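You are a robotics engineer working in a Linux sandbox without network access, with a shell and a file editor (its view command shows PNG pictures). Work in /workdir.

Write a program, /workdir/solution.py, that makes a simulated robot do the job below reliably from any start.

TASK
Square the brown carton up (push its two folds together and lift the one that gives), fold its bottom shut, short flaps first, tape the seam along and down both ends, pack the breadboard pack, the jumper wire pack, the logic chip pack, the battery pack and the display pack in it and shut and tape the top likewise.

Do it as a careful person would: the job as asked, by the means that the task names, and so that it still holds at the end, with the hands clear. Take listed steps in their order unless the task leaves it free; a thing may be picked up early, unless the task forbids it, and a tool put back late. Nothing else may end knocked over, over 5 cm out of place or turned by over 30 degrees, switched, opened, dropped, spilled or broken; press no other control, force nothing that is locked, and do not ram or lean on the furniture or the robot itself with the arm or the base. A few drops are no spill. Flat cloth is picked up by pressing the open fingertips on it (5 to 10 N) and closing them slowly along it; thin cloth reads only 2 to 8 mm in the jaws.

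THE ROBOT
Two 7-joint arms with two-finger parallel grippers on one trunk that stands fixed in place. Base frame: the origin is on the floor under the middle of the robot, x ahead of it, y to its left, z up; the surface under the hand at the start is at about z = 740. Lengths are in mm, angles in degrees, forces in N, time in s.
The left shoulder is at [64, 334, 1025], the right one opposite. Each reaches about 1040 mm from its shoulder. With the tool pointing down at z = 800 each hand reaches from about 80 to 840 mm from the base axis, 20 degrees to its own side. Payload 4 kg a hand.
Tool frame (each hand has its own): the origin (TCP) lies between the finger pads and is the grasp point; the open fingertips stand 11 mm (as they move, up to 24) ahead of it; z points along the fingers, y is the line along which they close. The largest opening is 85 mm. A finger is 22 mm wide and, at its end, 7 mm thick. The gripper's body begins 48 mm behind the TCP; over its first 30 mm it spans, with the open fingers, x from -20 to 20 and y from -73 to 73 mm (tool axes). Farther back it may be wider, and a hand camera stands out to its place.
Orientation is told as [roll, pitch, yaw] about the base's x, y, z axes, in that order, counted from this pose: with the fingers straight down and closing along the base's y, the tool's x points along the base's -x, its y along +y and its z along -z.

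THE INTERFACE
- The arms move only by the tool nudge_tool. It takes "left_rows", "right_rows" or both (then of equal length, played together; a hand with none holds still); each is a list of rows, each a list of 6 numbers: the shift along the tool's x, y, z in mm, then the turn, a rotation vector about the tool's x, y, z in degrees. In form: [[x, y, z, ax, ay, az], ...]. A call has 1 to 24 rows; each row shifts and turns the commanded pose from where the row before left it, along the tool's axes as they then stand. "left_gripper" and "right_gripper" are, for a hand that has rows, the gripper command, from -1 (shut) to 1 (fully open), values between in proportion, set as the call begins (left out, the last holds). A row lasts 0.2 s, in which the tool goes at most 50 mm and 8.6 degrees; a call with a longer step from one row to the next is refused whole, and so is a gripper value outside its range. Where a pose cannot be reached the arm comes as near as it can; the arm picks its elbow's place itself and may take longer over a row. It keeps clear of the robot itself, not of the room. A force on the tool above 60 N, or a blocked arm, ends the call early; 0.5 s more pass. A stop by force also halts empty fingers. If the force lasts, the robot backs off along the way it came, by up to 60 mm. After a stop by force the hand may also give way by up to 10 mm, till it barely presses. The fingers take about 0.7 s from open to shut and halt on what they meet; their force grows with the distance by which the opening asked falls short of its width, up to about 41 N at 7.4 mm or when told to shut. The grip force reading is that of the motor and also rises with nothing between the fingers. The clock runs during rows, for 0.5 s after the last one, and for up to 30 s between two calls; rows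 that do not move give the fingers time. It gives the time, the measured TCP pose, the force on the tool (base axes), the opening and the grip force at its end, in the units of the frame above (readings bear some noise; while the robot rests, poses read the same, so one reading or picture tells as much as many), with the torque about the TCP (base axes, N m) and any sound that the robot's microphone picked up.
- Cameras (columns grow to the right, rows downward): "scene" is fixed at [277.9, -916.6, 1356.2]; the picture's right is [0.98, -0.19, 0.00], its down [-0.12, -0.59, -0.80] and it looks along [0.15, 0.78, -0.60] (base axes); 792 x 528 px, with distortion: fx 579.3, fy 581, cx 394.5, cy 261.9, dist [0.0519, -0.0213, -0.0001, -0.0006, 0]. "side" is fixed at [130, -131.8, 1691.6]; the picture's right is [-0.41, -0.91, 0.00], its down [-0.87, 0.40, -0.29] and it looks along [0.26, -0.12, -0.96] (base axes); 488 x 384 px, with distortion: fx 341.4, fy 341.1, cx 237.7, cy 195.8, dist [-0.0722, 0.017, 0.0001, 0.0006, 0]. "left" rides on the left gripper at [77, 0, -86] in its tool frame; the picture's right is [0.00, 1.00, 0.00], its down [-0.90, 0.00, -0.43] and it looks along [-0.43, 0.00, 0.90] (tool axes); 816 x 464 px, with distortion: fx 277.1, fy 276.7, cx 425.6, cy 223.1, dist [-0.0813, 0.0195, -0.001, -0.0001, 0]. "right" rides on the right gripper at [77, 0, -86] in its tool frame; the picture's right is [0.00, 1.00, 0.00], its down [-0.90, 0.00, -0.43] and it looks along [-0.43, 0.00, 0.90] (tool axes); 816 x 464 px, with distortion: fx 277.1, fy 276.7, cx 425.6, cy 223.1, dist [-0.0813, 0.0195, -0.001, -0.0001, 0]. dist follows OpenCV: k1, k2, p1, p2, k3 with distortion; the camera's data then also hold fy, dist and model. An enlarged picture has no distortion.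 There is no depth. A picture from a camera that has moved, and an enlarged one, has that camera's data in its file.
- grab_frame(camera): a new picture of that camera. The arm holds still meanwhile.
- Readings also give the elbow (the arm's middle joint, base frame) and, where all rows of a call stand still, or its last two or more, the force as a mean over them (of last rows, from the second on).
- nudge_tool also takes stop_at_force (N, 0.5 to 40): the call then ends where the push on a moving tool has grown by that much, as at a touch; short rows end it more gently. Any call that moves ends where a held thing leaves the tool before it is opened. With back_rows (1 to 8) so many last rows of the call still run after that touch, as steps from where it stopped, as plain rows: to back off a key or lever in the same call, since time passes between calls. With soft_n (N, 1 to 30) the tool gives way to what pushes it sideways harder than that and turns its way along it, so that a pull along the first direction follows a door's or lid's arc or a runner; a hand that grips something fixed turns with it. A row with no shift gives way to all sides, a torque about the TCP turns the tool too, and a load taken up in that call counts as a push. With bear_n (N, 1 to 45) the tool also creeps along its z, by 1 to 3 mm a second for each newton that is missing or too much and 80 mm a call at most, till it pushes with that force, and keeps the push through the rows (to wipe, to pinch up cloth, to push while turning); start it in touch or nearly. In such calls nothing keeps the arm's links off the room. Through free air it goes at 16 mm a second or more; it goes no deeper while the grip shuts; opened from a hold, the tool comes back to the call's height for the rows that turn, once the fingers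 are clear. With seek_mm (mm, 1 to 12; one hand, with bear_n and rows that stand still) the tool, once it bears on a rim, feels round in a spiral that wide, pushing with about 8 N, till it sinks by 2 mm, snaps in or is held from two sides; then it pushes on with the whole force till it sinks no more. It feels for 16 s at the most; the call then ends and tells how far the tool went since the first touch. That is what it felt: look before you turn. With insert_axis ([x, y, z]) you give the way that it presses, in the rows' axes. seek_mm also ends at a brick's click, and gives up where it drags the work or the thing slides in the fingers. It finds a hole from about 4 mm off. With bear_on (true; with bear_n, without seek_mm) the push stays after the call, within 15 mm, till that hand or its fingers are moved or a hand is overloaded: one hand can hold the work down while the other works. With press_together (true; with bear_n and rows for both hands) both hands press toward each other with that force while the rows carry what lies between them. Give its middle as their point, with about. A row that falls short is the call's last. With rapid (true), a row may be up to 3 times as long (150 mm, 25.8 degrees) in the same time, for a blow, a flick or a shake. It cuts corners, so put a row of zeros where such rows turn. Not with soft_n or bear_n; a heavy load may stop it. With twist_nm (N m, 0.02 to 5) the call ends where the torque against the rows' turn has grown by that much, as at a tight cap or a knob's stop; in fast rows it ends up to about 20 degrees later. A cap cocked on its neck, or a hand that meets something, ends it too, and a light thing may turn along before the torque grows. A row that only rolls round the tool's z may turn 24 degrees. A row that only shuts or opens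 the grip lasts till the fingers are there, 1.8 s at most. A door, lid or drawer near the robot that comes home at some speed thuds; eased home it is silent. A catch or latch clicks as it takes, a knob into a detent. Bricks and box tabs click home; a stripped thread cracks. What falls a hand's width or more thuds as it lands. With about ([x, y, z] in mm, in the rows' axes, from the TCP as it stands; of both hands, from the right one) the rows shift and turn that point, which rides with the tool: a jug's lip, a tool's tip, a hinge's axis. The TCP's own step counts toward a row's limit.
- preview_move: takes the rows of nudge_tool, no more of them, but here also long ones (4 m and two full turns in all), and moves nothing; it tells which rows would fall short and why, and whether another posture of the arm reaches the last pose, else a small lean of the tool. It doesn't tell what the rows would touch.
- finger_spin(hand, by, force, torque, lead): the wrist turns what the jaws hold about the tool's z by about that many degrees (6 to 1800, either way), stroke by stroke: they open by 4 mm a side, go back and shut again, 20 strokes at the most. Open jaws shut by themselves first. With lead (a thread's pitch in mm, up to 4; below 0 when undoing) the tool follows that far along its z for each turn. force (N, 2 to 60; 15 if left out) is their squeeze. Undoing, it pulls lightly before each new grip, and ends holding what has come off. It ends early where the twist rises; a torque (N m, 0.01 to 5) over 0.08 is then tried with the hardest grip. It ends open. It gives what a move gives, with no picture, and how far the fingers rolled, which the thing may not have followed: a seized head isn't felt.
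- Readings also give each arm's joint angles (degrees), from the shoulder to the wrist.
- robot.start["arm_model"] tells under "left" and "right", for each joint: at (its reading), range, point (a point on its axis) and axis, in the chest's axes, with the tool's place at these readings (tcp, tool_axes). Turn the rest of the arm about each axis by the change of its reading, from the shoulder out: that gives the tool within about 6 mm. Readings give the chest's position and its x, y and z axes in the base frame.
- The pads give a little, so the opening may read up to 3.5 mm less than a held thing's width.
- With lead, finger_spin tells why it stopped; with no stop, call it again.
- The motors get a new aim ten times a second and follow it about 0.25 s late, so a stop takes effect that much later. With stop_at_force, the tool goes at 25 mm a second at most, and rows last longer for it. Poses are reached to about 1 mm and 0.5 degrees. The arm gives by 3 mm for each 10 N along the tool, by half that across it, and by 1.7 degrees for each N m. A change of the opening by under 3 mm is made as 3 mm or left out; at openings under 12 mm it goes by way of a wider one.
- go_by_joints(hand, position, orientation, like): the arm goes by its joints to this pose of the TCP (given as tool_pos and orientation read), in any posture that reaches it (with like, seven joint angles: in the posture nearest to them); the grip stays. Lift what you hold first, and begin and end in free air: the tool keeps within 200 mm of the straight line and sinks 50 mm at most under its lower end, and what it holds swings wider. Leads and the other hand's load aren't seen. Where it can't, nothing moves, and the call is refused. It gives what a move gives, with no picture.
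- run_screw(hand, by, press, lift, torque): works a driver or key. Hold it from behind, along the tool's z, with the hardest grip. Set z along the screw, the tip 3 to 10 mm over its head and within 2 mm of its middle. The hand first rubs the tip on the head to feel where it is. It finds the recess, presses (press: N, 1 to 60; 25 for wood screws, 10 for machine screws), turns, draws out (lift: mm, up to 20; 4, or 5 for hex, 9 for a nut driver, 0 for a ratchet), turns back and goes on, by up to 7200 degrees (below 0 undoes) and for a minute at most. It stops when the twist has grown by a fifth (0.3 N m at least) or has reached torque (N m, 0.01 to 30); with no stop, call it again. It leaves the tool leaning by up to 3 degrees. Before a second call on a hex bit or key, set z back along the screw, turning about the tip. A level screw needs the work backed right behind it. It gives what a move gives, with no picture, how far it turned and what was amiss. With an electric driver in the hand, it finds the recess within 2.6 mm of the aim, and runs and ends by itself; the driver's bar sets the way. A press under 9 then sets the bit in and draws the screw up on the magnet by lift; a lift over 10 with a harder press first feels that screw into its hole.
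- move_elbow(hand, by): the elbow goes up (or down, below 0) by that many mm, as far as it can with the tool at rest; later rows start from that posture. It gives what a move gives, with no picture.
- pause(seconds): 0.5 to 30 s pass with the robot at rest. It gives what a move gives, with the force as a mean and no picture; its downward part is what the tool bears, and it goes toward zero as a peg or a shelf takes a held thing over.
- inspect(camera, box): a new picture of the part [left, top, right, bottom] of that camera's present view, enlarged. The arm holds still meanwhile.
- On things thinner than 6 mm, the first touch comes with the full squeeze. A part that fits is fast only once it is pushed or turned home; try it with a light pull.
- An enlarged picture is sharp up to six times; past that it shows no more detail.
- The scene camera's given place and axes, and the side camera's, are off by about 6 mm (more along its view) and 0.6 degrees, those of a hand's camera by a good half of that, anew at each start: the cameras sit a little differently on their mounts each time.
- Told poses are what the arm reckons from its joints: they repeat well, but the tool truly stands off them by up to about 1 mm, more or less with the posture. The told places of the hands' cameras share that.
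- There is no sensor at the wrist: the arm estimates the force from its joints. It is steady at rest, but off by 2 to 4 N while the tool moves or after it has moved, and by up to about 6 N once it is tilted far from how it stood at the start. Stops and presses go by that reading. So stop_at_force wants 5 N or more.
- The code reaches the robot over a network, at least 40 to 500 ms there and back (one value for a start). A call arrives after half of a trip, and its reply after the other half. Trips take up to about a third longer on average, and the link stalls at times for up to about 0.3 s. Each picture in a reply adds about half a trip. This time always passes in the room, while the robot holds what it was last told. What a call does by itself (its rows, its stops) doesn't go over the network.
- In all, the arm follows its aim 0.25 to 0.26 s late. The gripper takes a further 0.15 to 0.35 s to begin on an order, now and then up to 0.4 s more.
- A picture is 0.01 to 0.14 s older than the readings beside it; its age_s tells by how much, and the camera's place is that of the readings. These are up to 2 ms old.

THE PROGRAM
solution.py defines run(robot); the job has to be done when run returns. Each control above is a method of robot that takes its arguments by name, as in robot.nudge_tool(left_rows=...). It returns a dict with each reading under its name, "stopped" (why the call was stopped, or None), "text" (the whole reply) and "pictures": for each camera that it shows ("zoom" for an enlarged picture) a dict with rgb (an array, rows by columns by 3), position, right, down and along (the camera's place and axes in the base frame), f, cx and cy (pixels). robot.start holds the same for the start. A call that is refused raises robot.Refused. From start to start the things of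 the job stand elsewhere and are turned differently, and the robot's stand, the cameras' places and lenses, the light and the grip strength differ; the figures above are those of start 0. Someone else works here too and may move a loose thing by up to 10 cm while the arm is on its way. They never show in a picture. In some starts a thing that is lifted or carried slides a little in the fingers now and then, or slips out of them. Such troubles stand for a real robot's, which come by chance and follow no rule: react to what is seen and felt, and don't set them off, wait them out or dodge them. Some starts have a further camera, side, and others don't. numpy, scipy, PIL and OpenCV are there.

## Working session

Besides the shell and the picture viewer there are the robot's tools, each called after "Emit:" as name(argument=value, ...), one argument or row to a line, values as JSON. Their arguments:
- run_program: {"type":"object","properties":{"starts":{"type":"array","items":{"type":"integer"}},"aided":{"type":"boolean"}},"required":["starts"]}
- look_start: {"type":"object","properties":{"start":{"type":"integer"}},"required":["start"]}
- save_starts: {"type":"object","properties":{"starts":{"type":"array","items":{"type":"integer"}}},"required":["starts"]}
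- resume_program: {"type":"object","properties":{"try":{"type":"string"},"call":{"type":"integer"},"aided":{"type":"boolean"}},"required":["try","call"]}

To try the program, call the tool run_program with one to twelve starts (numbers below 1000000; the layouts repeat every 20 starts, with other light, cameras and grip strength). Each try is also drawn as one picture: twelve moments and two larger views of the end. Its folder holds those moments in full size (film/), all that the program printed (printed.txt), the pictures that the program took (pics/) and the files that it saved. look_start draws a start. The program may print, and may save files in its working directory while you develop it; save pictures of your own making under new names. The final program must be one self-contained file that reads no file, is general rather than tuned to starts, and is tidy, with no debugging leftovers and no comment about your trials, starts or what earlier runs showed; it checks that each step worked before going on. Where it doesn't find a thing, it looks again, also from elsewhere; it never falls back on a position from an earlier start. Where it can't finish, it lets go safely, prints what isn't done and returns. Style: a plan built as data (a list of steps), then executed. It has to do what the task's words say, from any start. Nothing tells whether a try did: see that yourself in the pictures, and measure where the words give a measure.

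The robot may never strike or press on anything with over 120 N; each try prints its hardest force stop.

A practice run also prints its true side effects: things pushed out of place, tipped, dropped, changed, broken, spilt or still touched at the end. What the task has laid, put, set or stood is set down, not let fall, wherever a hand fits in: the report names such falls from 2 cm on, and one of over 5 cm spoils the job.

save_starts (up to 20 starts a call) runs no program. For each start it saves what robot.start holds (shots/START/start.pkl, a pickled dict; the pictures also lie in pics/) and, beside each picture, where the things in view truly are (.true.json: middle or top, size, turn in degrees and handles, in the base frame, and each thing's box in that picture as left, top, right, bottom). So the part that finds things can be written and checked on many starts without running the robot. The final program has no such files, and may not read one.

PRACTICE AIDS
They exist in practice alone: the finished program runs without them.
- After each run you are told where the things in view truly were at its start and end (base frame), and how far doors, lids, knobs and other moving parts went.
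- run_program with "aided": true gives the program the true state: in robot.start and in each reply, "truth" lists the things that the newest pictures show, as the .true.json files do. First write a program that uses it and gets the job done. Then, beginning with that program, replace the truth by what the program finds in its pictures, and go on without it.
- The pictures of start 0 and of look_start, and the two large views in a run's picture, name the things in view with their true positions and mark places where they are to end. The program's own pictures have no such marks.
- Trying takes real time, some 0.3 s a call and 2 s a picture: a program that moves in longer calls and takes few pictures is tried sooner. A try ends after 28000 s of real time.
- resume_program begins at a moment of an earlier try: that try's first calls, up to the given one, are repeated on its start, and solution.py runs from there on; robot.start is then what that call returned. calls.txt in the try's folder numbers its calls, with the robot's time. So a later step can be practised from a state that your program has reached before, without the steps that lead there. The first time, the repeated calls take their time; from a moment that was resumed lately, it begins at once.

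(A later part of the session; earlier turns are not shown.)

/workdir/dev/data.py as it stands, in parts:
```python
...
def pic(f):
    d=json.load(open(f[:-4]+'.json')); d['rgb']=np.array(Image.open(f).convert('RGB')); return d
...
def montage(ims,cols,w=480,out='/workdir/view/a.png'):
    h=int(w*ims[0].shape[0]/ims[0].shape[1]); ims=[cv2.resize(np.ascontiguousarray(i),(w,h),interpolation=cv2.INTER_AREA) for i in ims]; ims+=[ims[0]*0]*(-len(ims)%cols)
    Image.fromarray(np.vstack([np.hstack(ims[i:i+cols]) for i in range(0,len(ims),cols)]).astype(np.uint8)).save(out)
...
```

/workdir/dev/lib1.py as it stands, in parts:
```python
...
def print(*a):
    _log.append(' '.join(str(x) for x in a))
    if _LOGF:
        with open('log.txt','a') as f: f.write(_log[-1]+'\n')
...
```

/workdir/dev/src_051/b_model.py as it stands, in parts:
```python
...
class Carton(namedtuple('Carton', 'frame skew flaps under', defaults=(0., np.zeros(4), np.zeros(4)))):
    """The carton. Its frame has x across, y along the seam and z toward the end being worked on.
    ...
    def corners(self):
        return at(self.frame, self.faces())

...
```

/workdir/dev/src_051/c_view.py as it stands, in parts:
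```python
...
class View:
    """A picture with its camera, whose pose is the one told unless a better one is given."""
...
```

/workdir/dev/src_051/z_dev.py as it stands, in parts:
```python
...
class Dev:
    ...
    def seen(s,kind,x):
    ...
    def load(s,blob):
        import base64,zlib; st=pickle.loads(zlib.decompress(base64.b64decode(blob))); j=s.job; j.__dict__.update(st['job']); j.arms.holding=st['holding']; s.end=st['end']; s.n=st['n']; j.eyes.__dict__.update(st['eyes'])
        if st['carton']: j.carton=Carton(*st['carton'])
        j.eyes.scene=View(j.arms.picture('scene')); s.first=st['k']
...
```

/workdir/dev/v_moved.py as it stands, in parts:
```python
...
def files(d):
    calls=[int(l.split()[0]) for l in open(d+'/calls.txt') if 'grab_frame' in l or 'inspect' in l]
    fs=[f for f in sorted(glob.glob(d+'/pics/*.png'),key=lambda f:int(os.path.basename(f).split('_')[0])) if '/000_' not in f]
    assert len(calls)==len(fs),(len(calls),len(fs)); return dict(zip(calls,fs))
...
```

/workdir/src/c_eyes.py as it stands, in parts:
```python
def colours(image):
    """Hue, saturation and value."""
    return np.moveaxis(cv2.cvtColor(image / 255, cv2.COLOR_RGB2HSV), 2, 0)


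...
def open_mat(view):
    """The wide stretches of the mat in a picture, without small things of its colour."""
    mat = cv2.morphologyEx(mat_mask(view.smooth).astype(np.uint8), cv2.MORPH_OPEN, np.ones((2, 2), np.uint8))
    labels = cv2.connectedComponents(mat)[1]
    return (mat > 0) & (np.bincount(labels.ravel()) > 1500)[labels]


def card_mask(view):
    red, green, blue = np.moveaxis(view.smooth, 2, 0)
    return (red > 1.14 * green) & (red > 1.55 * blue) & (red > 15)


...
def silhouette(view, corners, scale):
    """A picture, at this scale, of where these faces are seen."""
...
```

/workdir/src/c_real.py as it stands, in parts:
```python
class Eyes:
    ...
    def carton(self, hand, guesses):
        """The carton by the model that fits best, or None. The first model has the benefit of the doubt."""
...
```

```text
truly, parts that move: brown carton back wall turns from 90 (shut) to 0 (open) degrees: 178 at the start, 45 to 178 on the way, 91 at the end; brown carton back bottom flap turns from 90 (shut) to 0 (open) degrees: 0 at the start, -0.2 to 90.3 on the way, 90 at the end; brown carton back top flap turns from 90 (shut) to 0 (open) degrees: 0 at the start, -1.9 to 90.3 on the way, 90.2 at the end; brown carton front bottom flap turns from 90 (shut) to 0 (open) degrees: 0 at the start, 0 to 90.3 on the way, 90 at the end; brown carton left wall turns from 90 (shut) to 0 (open) degrees: 2 at the start, 2 to 135 on the way, 89 at the end; brown carton left top flap turns from 90 (shut) to 0 (open) degrees: 0 at the start, 0 to 101.4 on the way, 90 at the end; brown carton left bottom flap turns from 90 (shut) to 0 (open) degrees: 0 at the start, 0 to 124.8 on the way, 89.7 at the end; brown carton front top flap turns from 90 (shut) to 0 (open) degrees: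 0 at the start, -1.9 to 90.3 on the way, 90.3 at the end
The carton is packed, and taped at the bottom and at the top.

start 46: the program ran to its end; ended at 848 s after 390 calls; force stops 0; side effects: none; picture: runs/055_start46/film.png
truly, at the start (base frame, mm): brown carton middle [434.0, -194.0, 742.0], turned -108.0 degrees; breadboard pack middle [388.0, 135.0, 753.0], turned -95.0 degrees; brown carton inside top [396.0, -181.0, 818.0], turned -108.0 degrees; jumper wire pack middle [370.0, 51.0, 758.0], turned -95.0 degrees; logic chip pack middle [503.0, 126.0, 756.0], turned -95.0 degrees; battery pack middle [473.0, 44.0, 757.0], turned -95.0 degrees; display pack middle [564.0, 35.0, 755.0], turned -95.0 degrees; brown carton back top flap middle [466.0, -362.0, 751.0], turned to 0.0 degrees (shut 90.0, open 0.0); brown carton right top flap middle [453.0, -390.0, 744.0], turned to -0.0 degrees (shut 90.0, open 0.0); brown carton front top flap middle [513.0, -220.0, 742.0], turned to 0.0 degrees (shut 90.0, open 0.0); brown carton back wall middle [386.0, -336.0, 751.0], turned to 178.0 degrees (shut 90.0, open 0.0); brown carton left top flap middle [519.0, -190.0, 748.0], turned to 0.0 degrees (shut 90.0, open 0.0); brown carton right wall middle [377.0, -365.0, 744.0], turned to 2.0 degrees (shut 90.0, open 0.0); black goods tray middle [464.0, 87.0, 746.0], turned -95.0 degrees; red tape gun middle [523.0, -579.0, 769.0], turned -5.0 degrees; brown carton left wall middle [443.0, -165.0, 748.0], turned to 2.0 degrees (shut 90.0, open 0.0)
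truly, at the end (base frame, mm): brown carton middle [369.0, -169.0, 787.0], turned 36.0 degrees; breadboard pack middle [444.0, -211.0, 756.0], turned 126.0 degrees; brown carton inside top [414.0, -231.0, 748.0], turned 36.0 degrees; jumper wire pack middle [370.0, -261.0, 761.0], turned -54.0 degrees; logic chip pack middle [371.0, -261.0, 787.0], turned -54.0 degrees; battery pack middle [443.0, -211.0, 778.0], turned 126.0 degrees; display pack middle [442.0, -211.0, 802.0], turned 126.0 degrees; brown carton right top flap middle [470.0, -191.0, 829.0], turned to 90.0 degrees (shut 90.0, open 0.0); brown carton right wall middle [501.0, -169.0, 787.0], turned to 89.6 degrees (shut 90.0, open 0.0); red tape gun middle [526.0, -578.0, 769.0], turned -6.0 degrees; brown carton front top flap middle [391.0, -200.0, 833.0], turned to 90.3 degrees (shut 90.0, open 0.0); brown carton back top flap middle [437.0, -262.0, 833.0], turned to 90.2 degrees (shut 90.0, open 0.0); brown carton back wall middle [459.0, -293.0, 787.0], turned to 90.4 degrees (shut 90.0, open 0.0); black goods tray middle [464.0, 87.0, 746.0], turned -95.0 degrees; brown carton front bottom flap middle [391.0, -200.0, 742.0], turned to 90.0 degrees (shut 90.0, open 0.0); carton leaflet middle [816.0, -66.0, 873.0], turned -101.0 degrees
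truly, parts that move: brown carton back top flap turns from 90 (shut) to 0 (open) degrees: 0 at the start, -1.1 to 90.3 on the way, 90.2 at the end; brown carton right top flap turns from 90 (shut) to 0 (open) degrees: -0 at the start, -0 to 99.8 on the way, 90 at the end; brown carton front top flap turns from 90 (shut) to 0 (open) degrees: 0 at the start, -2 to 90.3 on the way, 90.3 at the end; brown carton back wall turns from 90 (shut) to 0 (open) degrees: 178 at the start, 45.1 to 178 on the way, 90.4 at the end; brown carton left top flap turns from 90 (shut) to 0 (open) degrees: 0 at the start, 0 to 101 on the way, 90 at the end; brown carton right wall turns from 90 (shut) to 0 (open) degrees: 2 at the start, 2 to 91.5 on the way, 89.6 at the end; brown carton left wall turns from 90 (shut) to 0 (open) degrees: 2 at the start, 2 to 134.9 on the way, 89.6 at the end; brown carton left bottom flap turns from 90 (shut) to 0 (open) degrees: 0 at the start, 0 to 123.6 on the way, 89.7 at the end
The carton is packed, and taped at the bottom and at the top.

start 48: the program ran to its end; ended at 978 s after 455 calls; force stops 0; side effects: none; picture: runs/055_start48/film.png
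truly, at the start (base frame, mm): brown carton middle [434.0, -113.0, 742.0], turned -90.0 degrees; breadboard pack middle [414.0, 287.0, 753.0], turned 166.0 degrees; brown carton inside top [395.0, -113.0, 818.0], turned -90.0 degrees; jumper wire pack middle [334.0, 317.0, 758.0], turned 166.0 degrees; logic chip pack middle [387.0, 175.0, 756.0], turned 166.0 degrees; battery pack middle [311.0, 217.0, 757.0], turned 166.0 degrees; display pack middle [288.0, 129.0, 755.0], turned 166.0 degrees; orange resistor module middle [528.0, 348.0, 767.0], turned -90.0 degrees; link module middle [579.0, 348.0, 767.0], turned -90.0 degrees; brown resistor module middle [528.0, 393.0, 767.0], turned -90.0 degrees; link module middle [579.0, 393.0, 767.0], turned -90.0 degrees; transistor module middle [630.0, 348.0, 767.0], turned -90.0 degrees; black goods tray middle [355.0, 219.0, 746.0], turned 166.0 degrees; transistor module middle [528.0, 438.0, 767.0], turned -90.0 degrees; orange resistor module middle [630.0, 393.0, 767.0], turned -90.0 degrees; orange resistor module middle [579.0, 438.0, 767.0], turned -90.0 degrees
truly, at the end (base frame, mm): brown carton middle [332.0, -174.0, 787.0], turned 40.0 degrees; breadboard pack middle [410.0, -209.0, 756.0], turned -50.0 degrees; brown carton inside top [381.0, -233.0, 748.0], turned 40.0 degrees; jumper wire pack middle [342.0, -267.0, 761.0], turned 130.0 degrees; logic chip pack middle [341.0, -265.0, 787.0], turned -50.0 degrees; battery pack middle [410.0, -209.0, 778.0], turned 130.0 degrees; display pack middle [409.0, -209.0, 802.0], turned 130.0 degrees; brown carton right top flap middle [437.0, -188.0, 829.0], turned to 90.0 degrees (shut 90.0, open 0.0); brown carton right wall middle [465.0, -163.0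, 787.0], turned to 88.1 degrees (shut 90.0, open 0.0); red tape gun middle [456.0, -454.0, 769.0], turned 2.0 degrees; carton leaflet middle [713.0, -78.0, 873.0], turned -108.0 degrees; brown carton front top flap middle [357.0, -203.0, 833.0], turned to 90.3 degrees (shut 90.0, open 0.0); brown carton back top flap middle [410.0, -259.0, 833.0], turned to 90.2 degrees (shut 90.0, open 0.0); brown carton back wall middle [434.0, -289.0, 787.0], turned to 91.9 degrees (shut 90.0, open 0.0); brown carton left top flap middle [330.0, -275.0, 829.0], turned to 90.0 degrees (shut 90.0, open 0.0); brown carton left wall middle [302.0, -300.0, 787.0], turned to 88.1 degrees (shut 90.0, open 0.0)
truly, parts that move: brown carton left wall turns from 90 (shut) to 0 (open) degrees: 2 at the start, 2 to 134.8 on the way, 88.1 at the end; brown carton left bottom flap turns from 90 (shut) to 0 (open) degrees: 0 at the start, 0 to 124 on the way, 89.7 at the end; brown carton left top flap turns from 90 (shut) to 0 (open) degrees: 0 at the start, 0 to 101.1 on the way, 90 at the end; brown carton front bottom flap turns from 90 (shut) to 0 (open) degrees: 0 at the start, 0 to 90.3 on the way, 90 at the end; brown carton front top flap turns from 90 (shut) to 0 (open) degrees: 0 at the start, -2.1 to 90.3 on the way, 90.3 at the end; brown carton back wall turns from 90 (shut) to 0 (open) degrees: 178 at the start, 45.2 to 178 on the way, 91.9 at the end; brown carton back bottom flap turns from 90 (shut) to 0 (open) degrees: 0 at the start, -0.1 to 90.3 on the way, 90 at the end; brown carton back top flap turns from 90 (shut) to 0 (open) degrees: 0 at the start, -1.1 to 90.3 on the way, 90.2 at the end
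Could not pack the jumper wire pack: the left hand lost what it held.
The carton is packed, and taped at the bottom and at the top.

start 49: the program ran to its end; ended at 777 s after 423 calls; force stops 0; side effects: none; picture: runs/055_start49/film.png
truly, at the start (base frame, mm): brown carton middle [479.0, -252.0, 742.0], turned -87.0 degrees; breadboard pack middle [459.0, -23.0, 753.0], turned -7.0 degrees; brown carton inside top [439.0, -255.0, 818.0], turned -87.0 degrees; jumper wire pack middle [542.0, -44.0, 758.0], turned -7.0 degrees; logic chip pack middle [471.0, 91.0, 756.0], turned -7.0 degrees; battery pack middle [551.0, 59.0, 757.0], turned -7.0 degrees; display pack middle [562.0, 149.0, 755.0], turned -7.0 degrees; brown carton back wall middle [488.0, -402.0, 751.0], turned to 178.0 degrees (shut 90.0, open 0.0); brown carton back top flap middle [571.0, -397.0, 751.0], turned to 0.0 degrees (shut 90.0, open 0.0); black goods tray middle [508.0, 51.0, 746.0], turned -7.0 degrees; brown carton back bottom flap middle [404.0, -407.0, 751.0], turned to 0.0 degrees (shut 90.0, open 0.0); red tape gun middle [467.0, -596.0, 769.0], turned -24.0 degrees; orange resistor module middle [578.0, 248.0, 767.0], turned -90.0 degrees; brown carton front top flap middle [562.0, -247.0, 742.0], turned to 0.0 degrees (shut 90.0, open 0.0); brown carton left wall middle [477.0, -222.0, 748.0], turned to 2.0 degrees (shut 90.0, open 0.0); brown carton left top flap middle [556.0, -217.0, 748.0], turned to 0.0 degrees (shut 90.0, open 0.0)
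truly, at the end (base frame, mm): brown carton middle [377.0, -173.0, 787.0], turned 34.0 degrees; breadboard pack middle [452.0, -215.0, 756.0], turned 124.0 degrees; brown carton inside top [420.0, -236.0, 748.0], turned 34.0 degrees; jumper wire pack middle [375.0, -265.0, 761.0], turned -56.0 degrees; logic chip pack middle [377.0, -265.0, 787.0], turned 124.0 degrees; battery pack middle [450.0, -215.0, 778.0], turned -56.0 degrees; display pack middle [450.0, -216.0, 802.0], turned -56.0 degrees; brown carton right top flap middle [479.0, -197.0, 829.0], turned to 90.0 degrees (shut 90.0, open 0.0); brown carton right wall middle [510.0, -174.0, 787.0], turned to 88.2 degrees (shut 90.0, open 0.0); red tape gun middle [469.0, -596.0, 769.0], turned -24.0 degrees; brown carton front top flap middle [398.0, -204.0, 833.0], turned to 90.3 degrees (shut 90.0, open 0.0); brown carton back top flap middle [446.0, -265.0, 833.0], turned to 90.2 degrees (shut 90.0, open 0.0); carton leaflet middle [778.0, -142.0, 873.0], turned -83.0 degrees; black goods tray middle [508.0, 51.0, 746.0], turned -7.0 degrees; brown carton back wall middle [467.0, -297.0, 787.0], turned to 91.8 degrees (shut 90.0, open 0.0); brown carton front bottom flap middle [398.0, -204.0, 742.0], turned to 90.0 degrees (shut 90.0, open 0.0)
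truly, parts that move: brown carton back wall turns from 90 (shut) to 0 (open) degrees: 178 at the start, 45.1 to 178 on the way, 91.8 at the end; brown carton back top flap turns from 90 (shut) to 0 (open) degrees: 0 at the start, -1.3 to 90.3 on the way, 90.2 at the end; brown carton back bottom flap turns from 90 (shut) to 0 (open) degrees: 0 at the start, -0.1 to 90.3 on the way, 90 at the end; brown carton front top flap turns from 90 (shut) to 0 (open) degrees: 0 at the start, -2.1 to 90.3 on the way, 90.3 at the end; brown carton left wall turns from 90 (shut) to 0 (open) degrees: 2 at the start, 2 to 134.9 on the way, 88.2 at the end; brown carton left top flap turns from 90 (shut) to 0 (open) degrees: 0 at the start, 0 to 100.7 on the way, 90 at the end; brown carton left bottom flap turns from 90 (shut) to 0 (open) degrees: 0 at the start, 0 to 123.8 on the way, 89.7 at the end; brown carton front bottom flap turns from 90 (shut) to 0 (open) degrees: 0 at the start, 0 to 90.3 on the way, 90 at the end
The carton is packed, and taped at the bottom and at the top.

start 51: the program ran to its end; ended at 865 s after 430 calls; force stops 0; side effects: none; picture: runs/055_start51/film.png
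truly, at the start (base frame, mm): brown carton middle [542.0, -270.0, 742.0], turned -79.0 degrees; breadboard pack middle [598.0, -44.0, 753.0], turned 81.0 degrees; brown carton inside top [503.0, -278.0, 818.0], turned -79.0 degrees; jumper wire pack middle [621.0, 38.0, 758.0], turned 81.0 degrees; logic chip pack middle [484.0, -28.0, 756.0], turned 81.0 degrees; battery pack middle [519.0, 51.0, 757.0], turned 81.0 degrees; display pack middle [429.0, 65.0, 755.0], turned 81.0 degrees; brown carton back bottom flap middle [488.0, -433.0, 751.0], turned to 0.0 degrees (shut 90.0, open 0.0); brown carton back wall middle [570.0, -417.0, 751.0], turned to 178.0 degrees (shut 90.0, open 0.0); red tape gun middle [533.0, -612.0, 769.0], turned -9.0 degrees; black goods tray middle [525.0, 8.0, 746.0], turned 81.0 degrees; brown carton back top flap middle [652.0, -402.0, 751.0], turned to 0.0 degrees (shut 90.0, open 0.0); brown carton front bottom flap middle [459.0, -286.0, 742.0], turned to 0.0 degrees (shut 90.0, open 0.0); brown carton left bottom flap middle [458.0, -256.0, 748.0], turned to 0.0 degrees (shut 90.0, open 0.0); orange resistor module middle [628.0, 248.0, 767.0], turned -90.0 degrees; brown carton left wall middle [536.0, -241.0, 748.0], turned to 2.0 degrees (shut 90.0, open 0.0)
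truly, at the end (base frame, mm): brown carton middle [436.0, -164.0, 787.0], turned 27.0 degrees; breadboard pack middle [506.0, -216.0, 756.0], turned -62.0 degrees; brown carton inside top [471.0, -232.0, 748.0], turned 27.0 degrees; jumper wire pack middle [427.0, -257.0, 761.0], turned -62.0 degrees; logic chip pack middle [429.0, -255.0, 787.0], turned 117.0 degrees; battery pack middle [504.0, -216.0, 778.0], turned -62.0 degrees; display pack middle [505.0, -215.0, 802.0], turned -63.0 degrees; brown carton right top flap middle [535.0, -201.0, 829.0], turned to 90.0 degrees (shut 90.0, open 0.0); brown carton right wall middle [568.0, -182.0, 787.0], turned to 87.8 degrees (shut 90.0, open 0.0); red tape gun middle [533.0, -612.0, 769.0], turned -10.0 degrees; brown carton front top flap middle [453.0, -198.0, 833.0], turned to 90.3 degrees (shut 90.0, open 0.0); brown carton back top flap middle [493.0, -264.0, 833.0], turned to 90.2 degrees (shut 90.0, open 0.0); black goods tray middle [525.0, 8.0, 746.0], turned 81.0 degrees; carton leaflet middle [851.0, -166.0, 873.0], turned -97.0 degrees; brown carton back wall middle [511.0, -298.0, 787.0], turned to 92.2 degrees (shut 90.0, open 0.0); brown carton front bottom flap middle [453.0, -198.0, 742.0], turned to 90.0 degrees (shut 90.0, open 0.0)
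truly, parts that move: brown carton back bottom flap turns from 90 (shut) to 0 (open) degrees: 0 at the start, -0.5 to 90.3 on the way, 90 at the end; brown carton back wall turns from 90 (shut) to 0 (open) degrees: 178 at the start, 45 to 178 on the way, 92.2 at the end; brown carton back top flap turns from 90 (shut) to 0 (open) degrees: 0 at the start, -1.3 to 90.3 on the way, 90.2 at the end; brown carton front bottom flap turns from 90 (shut) to 0 (open) degrees: 0 at the start, 0 to 90.3 on the way, 90 at the end; brown carton left bottom flap turns from 90 (shut) to 0 (open) degrees: 0 at the start, 0 to 122.9 on the way, 89.7 at the end; brown carton left wall turns from 90 (shut) to 0 (open) degrees: 2 at the start, 2 to 135 on the way, 87.8 at the end; brown carton left top flap turns from 90 (shut) to 0 (open) degrees: 0 at the start, 0 to 100 on the way, 90 at the end; brown carton front top flap turns from 90 (shut) to 0 (open) degrees: 0 at the start, -2.1 to 90.3 on the way, 90.3 at the end
The carton is packed, and taped at the bottom and at the top.

start 54: the program ran to its end; ended at 849 s after 411 calls; force stops 0; side effects: none; picture: runs/055_start54/film.png
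truly, at the start (base frame, mm): brown carton middle [446.0, -175.0, 742.0], turned -115.0 degrees; breadboard pack middle [307.0, 185.0, 753.0], turned -84.0 degrees; brown carton inside top [410.0, -159.0, 818.0], turned -115.0 degrees; jumper wire pack middle [306.0, 99.0, 758.0], turned -84.0 degrees; logic chip pack middle [422.0, 198.0, 756.0], turned -84.0 degrees; battery pack middle [408.0, 113.0, 757.0], turned -84.0 degrees; display pack middle [499.0, 122.0, 755.0], turned -84.0 degrees; brown carton left top flap middle [532.0, -181.0, 748.0], turned to 0.0 degrees (shut 90.0, open 0.0); brown carton front top flap middle [522.0, -210.0, 742.0], turned to 0.0 degrees (shut 90.0, open 0.0); brown carton left wall middle [459.0, -148.0, 748.0], turned to 2.0 degrees (shut 90.0, open 0.0); black goods tray middle [391.0, 153.0, 746.0], turned -84.0 degrees; brown carton back top flap middle [460.0, -346.0, 751.0], turned to 0.0 degrees (shut 90.0, open 0.0); brown carton back wall middle [383.0, -311.0, 751.0], turned to 178.0 degrees (shut 90.0, open 0.0); carton leaflet middle [737.0, -156.0, 873.0], turned -84.0 degrees; brown carton left bottom flap middle [386.0, -114.0, 748.0], turned to 0.0 degrees (shut 90.0, open 0.0); brown carton front bottom flap middle [370.0, -140.0, 742.0], turned to 0.0 degrees (shut 90.0, open 0.0)
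truly, at the end (base frame, mm): brown carton middle [330.0, -175.0, 787.0], turned 41.0 degrees; breadboard pack middle [406.0, -210.0, 756.0], turned 130.0 degrees; brown carton inside top [380.0, -233.0, 748.0], turned 41.0 degrees; jumper wire pack middle [340.0, -266.0, 761.0], turned -50.0 degrees; logic chip pack middle [342.0, -267.0, 787.0], turned -49.0 degrees; battery pack middle [408.0, -210.0, 778.0], turned 131.0 degrees; display pack middle [407.0, -211.0, 802.0], turned 131.0 degrees; brown carton right top flap middle [432.0, -189.0, 829.0], turned to 90.0 degrees (shut 90.0, open 0.0); brown carton right wall middle [461.0, -164.0, 787.0], turned to 89.7 degrees (shut 90.0, open 0.0); red tape gun middle [413.0, -561.0, 769.0], turned 6.0 degrees; brown carton front top flap middle [355.0, -204.0, 833.0], turned to 90.3 degrees (shut 90.0, open 0.0); brown carton back top flap middle [405.0, -262.0, 833.0], turned to 90.2 degrees (shut 90.0, open 0.0); carton leaflet middle [737.0, -156.0, 873.0], turned -84.0 degrees; brown carton back wall middle [430.0, -291.0, 787.0], turned to 90.3 degrees (shut 90.0, open 0.0); brown carton front bottom flap middle [355.0, -204.0, 742.0], turned to 90.0 degrees (shut 90.0, open 0.0); brown carton back bottom flap middle [405.0, -262.0, 742.0], turned to 90.0 degrees (shut 90.0, open 0.0)
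truly, parts that move: brown carton left top flap turns from 90 (shut) to 0 (open) degrees: 0 at the start, 0 to 100.8 on the way, 90 at the end; brown carton front top flap turns from 90 (shut) to 0 (open) degrees: 0 at the start, -1.4 to 90.3 on the way, 90.3 at the end; brown carton left wall turns from 90 (shut) to 0 (open) degrees: 2 at the start, 2 to 134.9 on the way, 89.7 at the end; brown carton back top flap turns from 90 (shut) to 0 (open) degrees: 0 at the start, -1 to 90.3 on the way, 90.2 at the end; brown carton back wall turns from 90 (shut) to 0 (open) degrees: 178 at the start, 45.1 to 178 on the way, 90.3 at the end; brown carton left bottom flap turns from 90 (shut) to 0 (open) degrees: 0 at the start, 0 to 121.6 on the way, 89.7 at the end; brown carton front bottom flap turns from 90 (shut) to 0 (open) degrees: 0 at the start, 0 to 90.3 on the way, 90 at the end; brown carton right top flap turns from 90 (shut) to 0 (open) degrees: -0 at the start, -0 to 99.8 on the way, 90 at the end
Could not pack the jumper wire pack: the left hand lost what it held.
The carton is packed, and taped at the bottom and at the top.

start 55: the program ran to its end; ended at 976 s after 533 calls; force stops 0; side effects: none; picture: runs/055_start55/film.png
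truly, at the start (base frame, mm): brown carton middle [471.0, -154.0, 742.0], turned -110.0 degrees; breadboard pack middle [387.0, 160.0, 753.0], turned -95.0 degrees; brown carton inside top [433.0, -141.0, 818.0], turned -110.0 degrees; jumper wire pack middle [370.0, 76.0, 758.0], turned -95.0 degrees; logic chip pack middle [502.0, 152.0, 756.0], turned -95.0 degrees; battery pack middle [473.0, 70.0, 757.0], turned -95.0 degrees; display pack middle [564.0, 63.0, 755.0], turned -95.0 degrees; black goods tray middle [463.0, 113.0, 746.0], turned -95.0 degrees; orange resistor module middle [578.0, 348.0, 767.0], turned -90.0 degrees; link module middle [629.0, 348.0, 767.0], turned -90.0 degrees; brown resistor module middle [578.0, 393.0, 767.0], turned -90.0 degrees; brown carton back top flap middle [499.0, -323.0, 751.0], turned to 0.0 degrees (shut 90.0, open 0.0); brown carton front top flap middle [550.0, -182.0, 742.0], turned to 0.0 degrees (shut 90.0, open 0.0); brown carton left top flap middle [556.0, -153.0, 748.0], turned to 0.0 degrees (shut 90.0, open 0.0); brown carton back wall middle [420.0, -295.0, 751.0], turned to 178.0 degrees (shut 90.0, open 0.0); brown carton left wall middle [481.0, -126.0, 748.0], turned to 2.0 degrees (shut 90.0, open 0.0)
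truly, at the end (base frame, mm): brown carton middle [373.0, -167.0, 787.0], turned 35.0 degrees; breadboard pack middle [444.0, -211.0, 756.0], turned 125.0 degrees; brown carton inside top [417.0, -230.0, 748.0], turned 35.0 degrees; jumper wire pack middle [371.0, -261.0, 761.0], turned -55.0 degrees; logic chip pack middle [371.0, -260.0, 787.0], turned -55.0 degrees; battery pack middle [443.0, -210.0, 778.0], turned 125.0 degrees; display pack middle [445.0, -211.0, 802.0], turned 124.0 degrees; brown carton right top flap middle [473.0, -190.0, 829.0], turned to 90.0 degrees (shut 90.0, open 0.0); brown carton right wall middle [504.0, -168.0, 787.0], turned to 90.0 degrees (shut 90.0, open 0.0); red tape gun middle [493.0, -510.0, 769.0], turned -18.0 degrees; brown carton front top flap middle [395.0, -198.0, 833.0], turned to 90.3 degrees (shut 90.0, open 0.0); brown carton back top flap middle [439.0, -261.0, 833.0], turned to 90.2 degrees (shut 90.0, open 0.0); brown carton back wall middle [461.0, -293.0, 787.0], turned to 90.0 degrees (shut 90.0, open 0.0); brown carton front bottom flap middle [395.0, -198.0, 742.0], turned to 90.0 degrees (shut 90.0, open 0.0); brown carton back bottom flap middle [439.0, -261.0, 742.0], turned to 90.0 degrees (shut 90.0, open 0.0); brown carton left top flap middle [361.0, -269.0, 829.0], turned to 90.0 degrees (shut 90.0, open 0.0)
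truly, parts that move: brown carton back top flap turns from 90 (shut) to 0 (open) degrees: 0 at the start, -1.7 to 90.3 on the way, 90.2 at the end; brown carton front top flap turns from 90 (shut) to 0 (open) degrees: 0 at the start, -1.7 to 90.3 on the way, 90.3 at the end; brown carton left top flap turns from 90 (shut) to 0 (open) degrees: 0 at the start, 0 to 100.4 on the way, 90 at the end; brown carton back wall turns from 90 (shut) to 0 (open) degrees: 178 at the start, 45.2 to 178 on the way, 90 at the end; brown carton left wall turns from 90 (shut) to 0 (open) degrees: 2 at the start, 2 to 134.8 on the way, 90 at the end; brown carton left bottom flap turns from 90 (shut) to 0 (open) degrees: 0 at the start, 0 to 123.6 on the way, 89.7 at the end; brown carton front bottom flap turns from 90 (shut) to 0 (open) degrees: 0 at the start, 0 to 90.3 on the way, 90 at the end; brown carton back bottom flap turns from 90 (shut) to 0 (open) degrees: 0 at the start, -0.2 to 90.3 on the way, 90 at the end
Could not tape the bottom: the right hand lost what it held.
Could not tape the top: the tape is missing on the near end.
The carton is packed, and taped at the bottom and at the top.

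start 56: the program ran to its end; ended at 936 s after 433 calls; force stops 0; side effects: none; picture: runs/055_start56/film.png
truly, at the start (base frame, mm): brown carton middle [435.0, -184.0, 742.0], turned -79.0 degrees; breadboard pack middle [441.0, 38.0, 753.0], turned -1.0 degrees; brown carton inside top [397.0, -192.0, 818.0], turned -79.0 degrees; jumper wire pack middle [526.0, 26.0, 758.0], turned -1.0 degrees; logic chip pack middle [442.0, 153.0, 756.0], turned -1.0 degrees; battery pack middle [525.0, 129.0, 757.0], turned -1.0 degrees; display pack middle [528.0, 220.0, 755.0], turned -1.0 degrees; orange resistor module middle [528.0, 298.0, 767.0], turned -90.0 degrees; link module middle [579.0, 298.0, 767.0], turned -90.0 degrees; black goods tray middle [483.0, 117.0, 746.0], turned -1.0 degrees; brown resistor module middle [528.0, 343.0, 767.0], turned -90.0 degrees; transistor module middle [630.0, 298.0, 767.0], turned -90.0 degrees; link module middle [579.0, 343.0, 767.0], turned -90.0 degrees; orange resistor module middle [630.0, 343.0, 767.0], turned -90.0 degrees; transistor module middle [528.0, 388.0, 767.0], turned -90.0 degrees; orange resistor module middle [579.0, 388.0, 767.0], turned -90.0 degrees
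truly, at the end (base frame, mm): brown carton middle [331.0, -175.0, 787.0], turned 40.0 degrees; breadboard pack middle [411.0, -209.0, 756.0], turned -49.0 degrees; brown carton inside top [380.0, -234.0, 748.0], turned 40.0 degrees; jumper wire pack middle [343.0, -266.0, 761.0], turned 130.0 degrees; logic chip pack middle [343.0, -266.0, 787.0], turned 130.0 degrees; battery pack middle [411.0, -210.0, 778.0], turned -50.0 degrees; display pack middle [411.0, -209.0, 802.0], turned -50.0 degrees; brown carton right top flap middle [436.0, -189.0, 829.0], turned to 90.0 degrees (shut 90.0, open 0.0); brown carton right wall middle [464.0, -163.0, 787.0], turned to 87.5 degrees (shut 90.0, open 0.0); red tape gun middle [432.0, -525.0, 769.0], turned -19.0 degrees; brown carton front top flap middle [355.0, -204.0, 833.0], turned to 90.3 degrees (shut 90.0, open 0.0); brown carton back top flap middle [410.0, -259.0, 833.0], turned to 90.2 degrees (shut 90.0, open 0.0); brown carton back wall middle [434.0, -288.0, 787.0], turned to 92.5 degrees (shut 90.0, open 0.0); black goods tray middle [483.0, 117.0, 746.0], turned -1.0 degrees; brown carton front bottom flap middle [355.0, -204.0, 742.0], turned to 90.0 degrees (shut 90.0, open 0.0); brown carton back bottom flap middle [410.0, -259.0, 742.0], turned to 90.0 degrees (shut 90.0, open 0.0)
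truly, parts that move: brown carton left wall turns from 90 (shut) to 0 (open) degrees: 2 at the start, 2 to 135 on the way, 87.5 at the end; brown carton left top flap turns from 90 (shut) to 0 (open) degrees: 0 at the start, 0 to 100.2 on the way, 90 at the end; brown carton left bottom flap turns from 90 (shut) to 0 (open) degrees: 0 at the start, 0 to 123.6 on the way, 89.7 at the end; brown carton front top flap turns from 90 (shut) to 0 (open) degrees: 0 at the start, -2 to 90.3 on the way, 90.3 at the end; brown carton front bottom flap turns from 90 (shut) to 0 (open) degrees: 0 at the start, 0 to 90.3 on the way, 90 at the end; brown carton back wall turns from 90 (shut) to 0 (open) degrees: 178 at the start, 45 to 178 on the way, 92.5 at the end; brown carton right wall turns from 90 (shut) to 0 (open) degrees: 2 at the start, 2 to 135 on the way, 87.5 at the end; brown carton right bottom flap turns from 90 (shut) to 0 (open) degrees: -0 at the start, -0 to 123.4 on the way, 89.7 at the end
The carton is packed, and taped at the bottom and at the top.

start 58: the program ran to its end; ended at 814 s after 431 calls; force stops 0; side effects: none; picture: runs/055_start58/film.png
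truly, at the start (base frame, mm): brown carton middle [388.0, -199.0, 742.0], turned -86.0 degrees; breadboard pack middle [348.0, 154.0, 753.0], turned -96.0 degrees; brown carton inside top [349.0, -202.0, 818.0], turned -86.0 degrees; jumper wire pack middle [329.0, 70.0, 758.0], turned -96.0 degrees; logic chip pack middle [462.0, 144.0, 756.0], turned -96.0 degrees; battery pack middle [432.0, 63.0, 757.0], turned -96.0 degrees; display pack middle [522.0, 53.0, 755.0], turned -96.0 degrees; brown carton back top flap middle [483.0, -343.0, 751.0], turned to 0.0 degrees (shut 90.0, open 0.0); brown carton back wall middle [399.0, -349.0, 751.0], turned to 178.0 degrees (shut 90.0, open 0.0); black goods tray middle [423.0, 106.0, 746.0], turned -96.0 degrees; red tape gun middle [412.0, -552.0, 769.0], turned 21.0 degrees; brown carton back bottom flap middle [316.0, -355.0, 751.0], turned to 0.0 degrees (shut 90.0, open 0.0); brown carton front top flap middle [472.0, -193.0, 742.0], turned to 0.0 degrees (shut 90.0, open 0.0); brown carton left top flap middle [466.0, -164.0, 748.0], turned to 0.0 degrees (shut 90.0, open 0.0); brown carton left wall middle [386.0, -169.0, 748.0], turned to 2.0 degrees (shut 90.0, open 0.0); brown carton left bottom flap middle [307.0, -175.0, 748.0], turned to 0.0 degrees (shut 90.0, open 0.0)
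truly, at the end (base frame, mm): brown carton middle [329.0, -172.0, 787.0], turned 40.0 degrees; breadboard pack middle [408.0, -207.0, 756.0], turned 131.0 degrees; brown carton inside top [379.0, -230.0, 748.0], turned 40.0 degrees; jumper wire pack middle [339.0, -265.0, 761.0], turned -50.0 degrees; logic chip pack middle [341.0, -261.0, 787.0], turned -49.0 degrees; battery pack middle [405.0, -208.0, 778.0], turned 131.0 degrees; brown carton right top flap middle [432.0, -185.0, 829.0], turned to 90.0 degrees (shut 90.0, open 0.0); brown carton right wall middle [461.0, -160.0, 787.0], turned to 89.3 degrees (shut 90.0, open 0.0); red tape gun middle [414.0, -550.0, 769.0], turned 21.0 degrees; brown carton front top flap middle [354.0, -201.0, 833.0], turned to 90.3 degrees (shut 90.0, open 0.0); brown carton back top flap middle [406.0, -258.0, 833.0], turned to 90.2 degrees (shut 90.0, open 0.0); carton leaflet middle [760.0, -104.0, 873.0], turned -89.0 degrees; brown carton back wall middle [430.0, -288.0, 787.0], turned to 90.7 degrees (shut 90.0, open 0.0); brown carton front bottom flap middle [354.0, -201.0, 742.0], turned to 90.0 degrees (shut 90.0, open 0.0); black goods tray middle [423.0, 106.0, 746.0], turned -96.0 degrees; brown carton back bottom flap middle [406.0, -258.0, 742.0], turned to 90.0 degrees (shut 90.0, open 0.0)
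truly, parts that move: brown carton back top flap turns from 90 (shut) to 0 (open) degrees: 0 at the start, -1.4 to 90.3 on the way, 90.2 at the end; brown carton back wall turns from 90 (shut) to 0 (open) degrees: 178 at the start, 45.3 to 178 on the way, 90.7 at the end; brown carton back bottom flap turns from 90 (shut) to 0 (open) degrees: 0 at the start, -0.1 to 90.3 on the way, 90 at the end; brown carton front top flap turns from 90 (shut) to 0 (open) degrees: 0 at the start, -1.6 to 90.3 on the way, 90.3 at the end; brown carton left top flap turns from 90 (shut) to 0 (open) degrees: 0 at the start, 0 to 101.1 on the way, 90 at the end; brown carton left wall turns from 90 (shut) to 0 (open) degrees: 2 at the start, 2 to 134.7 on the way, 89.3 at the end; brown carton left bottom flap turns from 90 (shut) to 0 (open) degrees: 0 at the start, 0 to 123.4 on the way, 89.7 at the end; brown carton front bottom flap turns from 90 (shut) to 0 (open) degrees: 0 at the start, 0 to 90.3 on the way, 90 at the end
The carton is packed, and taped at the bottom and at the top.

start 59: the program ran to its end; ended at 798 s after 436 calls; force stops 0; side effects: none; picture: runs/055_start59/film.png
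truly, at the start (base frame, mm): brown carton middle [480.0, -233.0, 742.0], turned -113.0 degrees; breadboard pack middle [434.0, 190.0, 753.0], turned -179.0 degrees; brown carton inside top [444.0, -218.0, 818.0], turned -113.0 degrees; jumper wire pack middle [349.0, 198.0, 758.0], turned -179.0 degrees; logic chip pack middle [439.0, 75.0, 756.0], turned -179.0 degrees; battery pack middle [354.0, 95.0, 757.0], turned -179.0 degrees; display pack middle [357.0, 4.0, 755.0], turned -179.0 degrees; brown carton back top flap middle [498.0, -404.0, 751.0], turned to 0.0 degrees (shut 90.0, open 0.0); brown carton right top flap middle [482.0, -430.0, 744.0], turned to -0.0 degrees (shut 90.0, open 0.0); brown carton back wall middle [421.0, -371.0, 751.0], turned to 178.0 degrees (shut 90.0, open 0.0); brown carton right wall middle [409.0, -399.0, 744.0], turned to 2.0 degrees (shut 90.0, open 0.0); brown carton front top flap middle [557.0, -267.0, 742.0], turned to 0.0 degrees (shut 90.0, open 0.0); brown carton left top flap middle [566.0, -237.0, 748.0], turned to 0.0 degrees (shut 90.0, open 0.0); brown carton back bottom flap middle [344.0, -338.0, 751.0], turned to 0.0 degrees (shut 90.0, open 0.0); brown carton right bottom flap middle [335.0, -367.0, 744.0], turned to -0.0 degrees (shut 90.0, open 0.0); brown carton left wall middle [492.0, -206.0, 748.0], turned to 2.0 degrees (shut 90.0, open 0.0)
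truly, at the end (base frame, mm): brown carton middle [333.0, -173.0, 787.0], turned 40.0 degrees; breadboard pack middle [411.0, -209.0, 756.0], turned 130.0 degrees; brown carton inside top [383.0, -232.0, 748.0], turned 40.0 degrees; jumper wire pack middle [344.0, -267.0, 761.0], turned -50.0 degrees; logic chip pack middle [341.0, -263.0, 787.0], turned -50.0 degrees; battery pack middle [408.0, -209.0, 778.0], turned 130.0 degrees; display pack middle [410.0, -210.0, 802.0], turned -50.0 degrees; brown carton right top flap middle [435.0, -187.0, 829.0], turned to 90.0 degrees (shut 90.0, open 0.0); brown carton right wall middle [464.0, -162.0, 787.0], turned to 89.5 degrees (shut 90.0, open 0.0); red tape gun middle [410.0, -593.0, 769.0], turned -9.0 degrees; brown carton front top flap middle [358.0, -202.0, 833.0], turned to 90.3 degrees (shut 90.0, open 0.0); brown carton back top flap middle [409.0, -261.0, 833.0], turned to 90.2 degrees (shut 90.0, open 0.0); brown carton back wall middle [433.0, -290.0, 787.0], turned to 90.5 degrees (shut 90.0, open 0.0); brown carton front bottom flap middle [358.0, -202.0, 742.0], turned to 90.0 degrees (shut 90.0, open 0.0); brown carton back bottom flap middle [409.0, -261.0, 742.0], turned to 90.0 degrees (shut 90.0, open 0.0); carton leaflet middle [747.0, -213.0, 873.0], turned -92.0 degrees
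truly, parts that move: brown carton back top flap turns from 90 (shut) to 0 (open) degrees: 0 at the start, -1.5 to 90.3 on the way, 90.2 at the end; brown carton right top flap turns from 90 (shut) to 0 (open) degrees: -0 at the start, -0 to 98.9 on the way, 90 at the end; brown carton back wall turns from 90 (shut) to 0 (open) degrees: 178 at the start, 45.1 to 178 on the way, 90.5 at the end; brown carton right wall turns from 90 (shut) to 0 (open) degrees: 2 at the start, 2 to 91.3 on the way, 89.5 at the end; brown carton front top flap turns from 90 (shut) to 0 (open) degrees: 0 at the start, -1.2 to 90.3 on the way, 90.3 at the end; brown carton left top flap turns from 90 (shut) to 0 (open) degrees: 0 at the start, 0 to 100.5 on the way, 90 at the end; brown carton back bottom flap turns from 90 (shut) to 0 (open) degrees: 0 at the start, 0 to 90.3 on the way, 90 at the end; brown carton right bottom flap turns from 90 (shut) to 0 (open) degrees: -0 at the start, -0 to 123.4 on the way, 89.7 at the end
The carton is packed, and taped at the bottom and at the top.
```

```bash
cd /workdir
grep -v hardest runs/055_start40/log.txt | head -16 | cut -c1-170; grep -c leant runs/055_*/log.txt | grep -v ":0"; grep -h "  moved" runs/055_*/log.txt runs/051_*/log.txt | awk '{print $3}' | sort -n | tr '\n' ' '; cat dev/v_moved.py | head -40
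```

```text
== 0 find the things (after call 0, t0)
  survey #4 [228.0, -786.0, 0.75, 1.0, 1.0, 0.98, 1.0]
== 1 square the carton up (after call 4, t20)
  carton #7 0 of 0.72/0.97 at (425.4,-350.4) yaw 0.9 moved (-3.2,3.0) skew -86.5 flaps [ 0. -0. -0.  0.] err (-1.1,1.6,-0.0)
  gun #10 (426.1,-592.4) -4 err (-0.9,1.6) -0.2
  J#11 right [-92  39 -45 131 -36  -2  91]
  gun #12 (426.4,-592.1) -4 err (-0.6,1.9) -0.3
gun #17 t40 |l d(-0.4,-0.3,-0.2) F(0,2,1) w85 |r d(-0.3,-0.1,-0.2) F(-1,1,-4) w22 M0.16 R(63.4,-306.4,-180.8) | C(425,-277,742)y-89 t0
  grip #19 (0.1,-0.8,-3.2) lean 33.1
  TXT#21 stopped in row 7 (right hand): touch
laid #21 t44 |l d(0.0,0.0,0.0) F(0,1,-0) w85 |r d(0.0,0.0,0.0) F(-2,1,-2) w22 M0.26 R(26.2,-414.5,-183.1) | C(425,-277,742)y-89 t0 lw=2 (0.2,0.0)
  gun #24 (426.4,-712.2) -1 err (-0.6,0.8) -0.6
  carton #27 0 of 0.70/0.98 at (425.3,-350.4) yaw 0.9 moved (-0.1,-0.0) skew -86.5 flaps [ 0. -0. -0.  0.] err (-1.2,1.6,-0.0)
  moved #31 401
TROUBLE the carton has been moved ['square_carton:1172', 'check_unmoved:1039']
trouble #31 t58 |l d(0.2,0.0,-0.6) F(-0,1,1) w44 |r d(1.7,0.1,-1.0) F(-1,1,1) w44 | C(425,-277,742)y-89 t0 lw=2 [60.7, 54.4, 15.8, 70.2, -15.1, 57.2, -133.9] [-22.5, 37.7
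56 341 363 365 401 from data import *
def files(d):
    calls=[int(l.split()[0]) for l in open(d+'/calls.txt') if 'grab_frame' in l or 'inspect' in l]
    fs=[f for f in sorted(glob.glob(d+'/pics/*.png'),key=lambda f:int(os.path.basename(f).split('_')[0])) if '/000_' not in f]
    assert len(calls)==len(fs),(len(calls),len(fs)); return dict(zip(calls,fs))
if __name__=='__main__':
  ims=[]
  for d in sorted(glob.glob('/workdir/runs/'+sys.argv[1])):
    F=files(d); L=pickle.load(open(d+'/seen.pkl','rb')); C={k['pic'][0]:k for k in L if k['kind']=='carton'}; out=[]
    for n,f in F.items():
        if 'scene' not in f: continue
        if n-1 in C:
            g,fits,b=C[n-1]['x']; carton=Carton(*fits[b][0]); ref=View(pic(f)); continue
        v=View(pic(f)); S=silhouette(v,carton.corners(),1); mat=mat_mask(v.smooth)
        bared=(S>0)&card_mask(ref)&mat
        op=lambda m:cv2.morphologyEx(m.astype(np.uint8),cv2.MORPH_OPEN,np.ones((2,2),np.uint8))
        old=op(bared).sum()
        lab=cv2.connectedComponents(op(mat))[1]; big=np.bincount(lab.ravel())>1500
        new=op(bared&big[lab]).sum()
        if old>40:
            out.append('#%d %d>%d'%(n,old,new))
            if d[-2:] in('t9','t8') and len(ims)<4:
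                im=v.rgb.copy(); im[op(bared)>0]=(255,0,255); ys,xs=np.nonzero(S); ims.append(im[max(ys.min()-20,0):ys.min()+200,xs.min()-40:xs.min()+240])
    print(d[-7:],*out)
  if ims: montage(ims,4,300)
```

```bash
cd /workdir && cat > dev/v_m40.py <<'E'
from v_moved import *
d='/workdir/runs/055_start40'; F=files(d); L=pickle.load(open(d+'/seen.pkl','rb')); k=[k for k in L if k['kind']=='carton' and k['pic'][0]==27][0]
g,fits,b=k['x']; carton=Carton(*fits[b][0]); ref=View(pic(F[28])); v=View(pic(F[31])); S=silhouette(v,carton.corners(),1)
bared=(S>0)&card_mask(ref)&open_mat(v); im=v.rgb.copy(); im[bared]=(255,0,255); ys,xs=np.nonzero(S)
sl=np.s_[max(ys.min()-50,0):ys.max()+30,xs.min()-40:xs.max()+40]
montage([ref.rgb[sl],v.rgb[sl],im[sl]],3,380)
print(S.sum(),((S>0)&card_mask(ref)).sum(),[np.round(np.percentile(c[bared],[10,50,90]),2) for c in colours(v.smooth)],[np.round(np.percentile(c[open_mat(ref)],[10,50,90]),2) for c in colours(ref.smooth)])
E
./py dev/v_m40.py
```

```text
24427 23015 [array([ 84.9, 117. , 120.9]), array([0.3, 0.3, 0.4]), array([0.2, 0.2, 0.3])] [array([114.5, 118.4, 122. ]), array([0.3, 0.3, 0.3]), array([0.3, 0.3, 0.4])]
```

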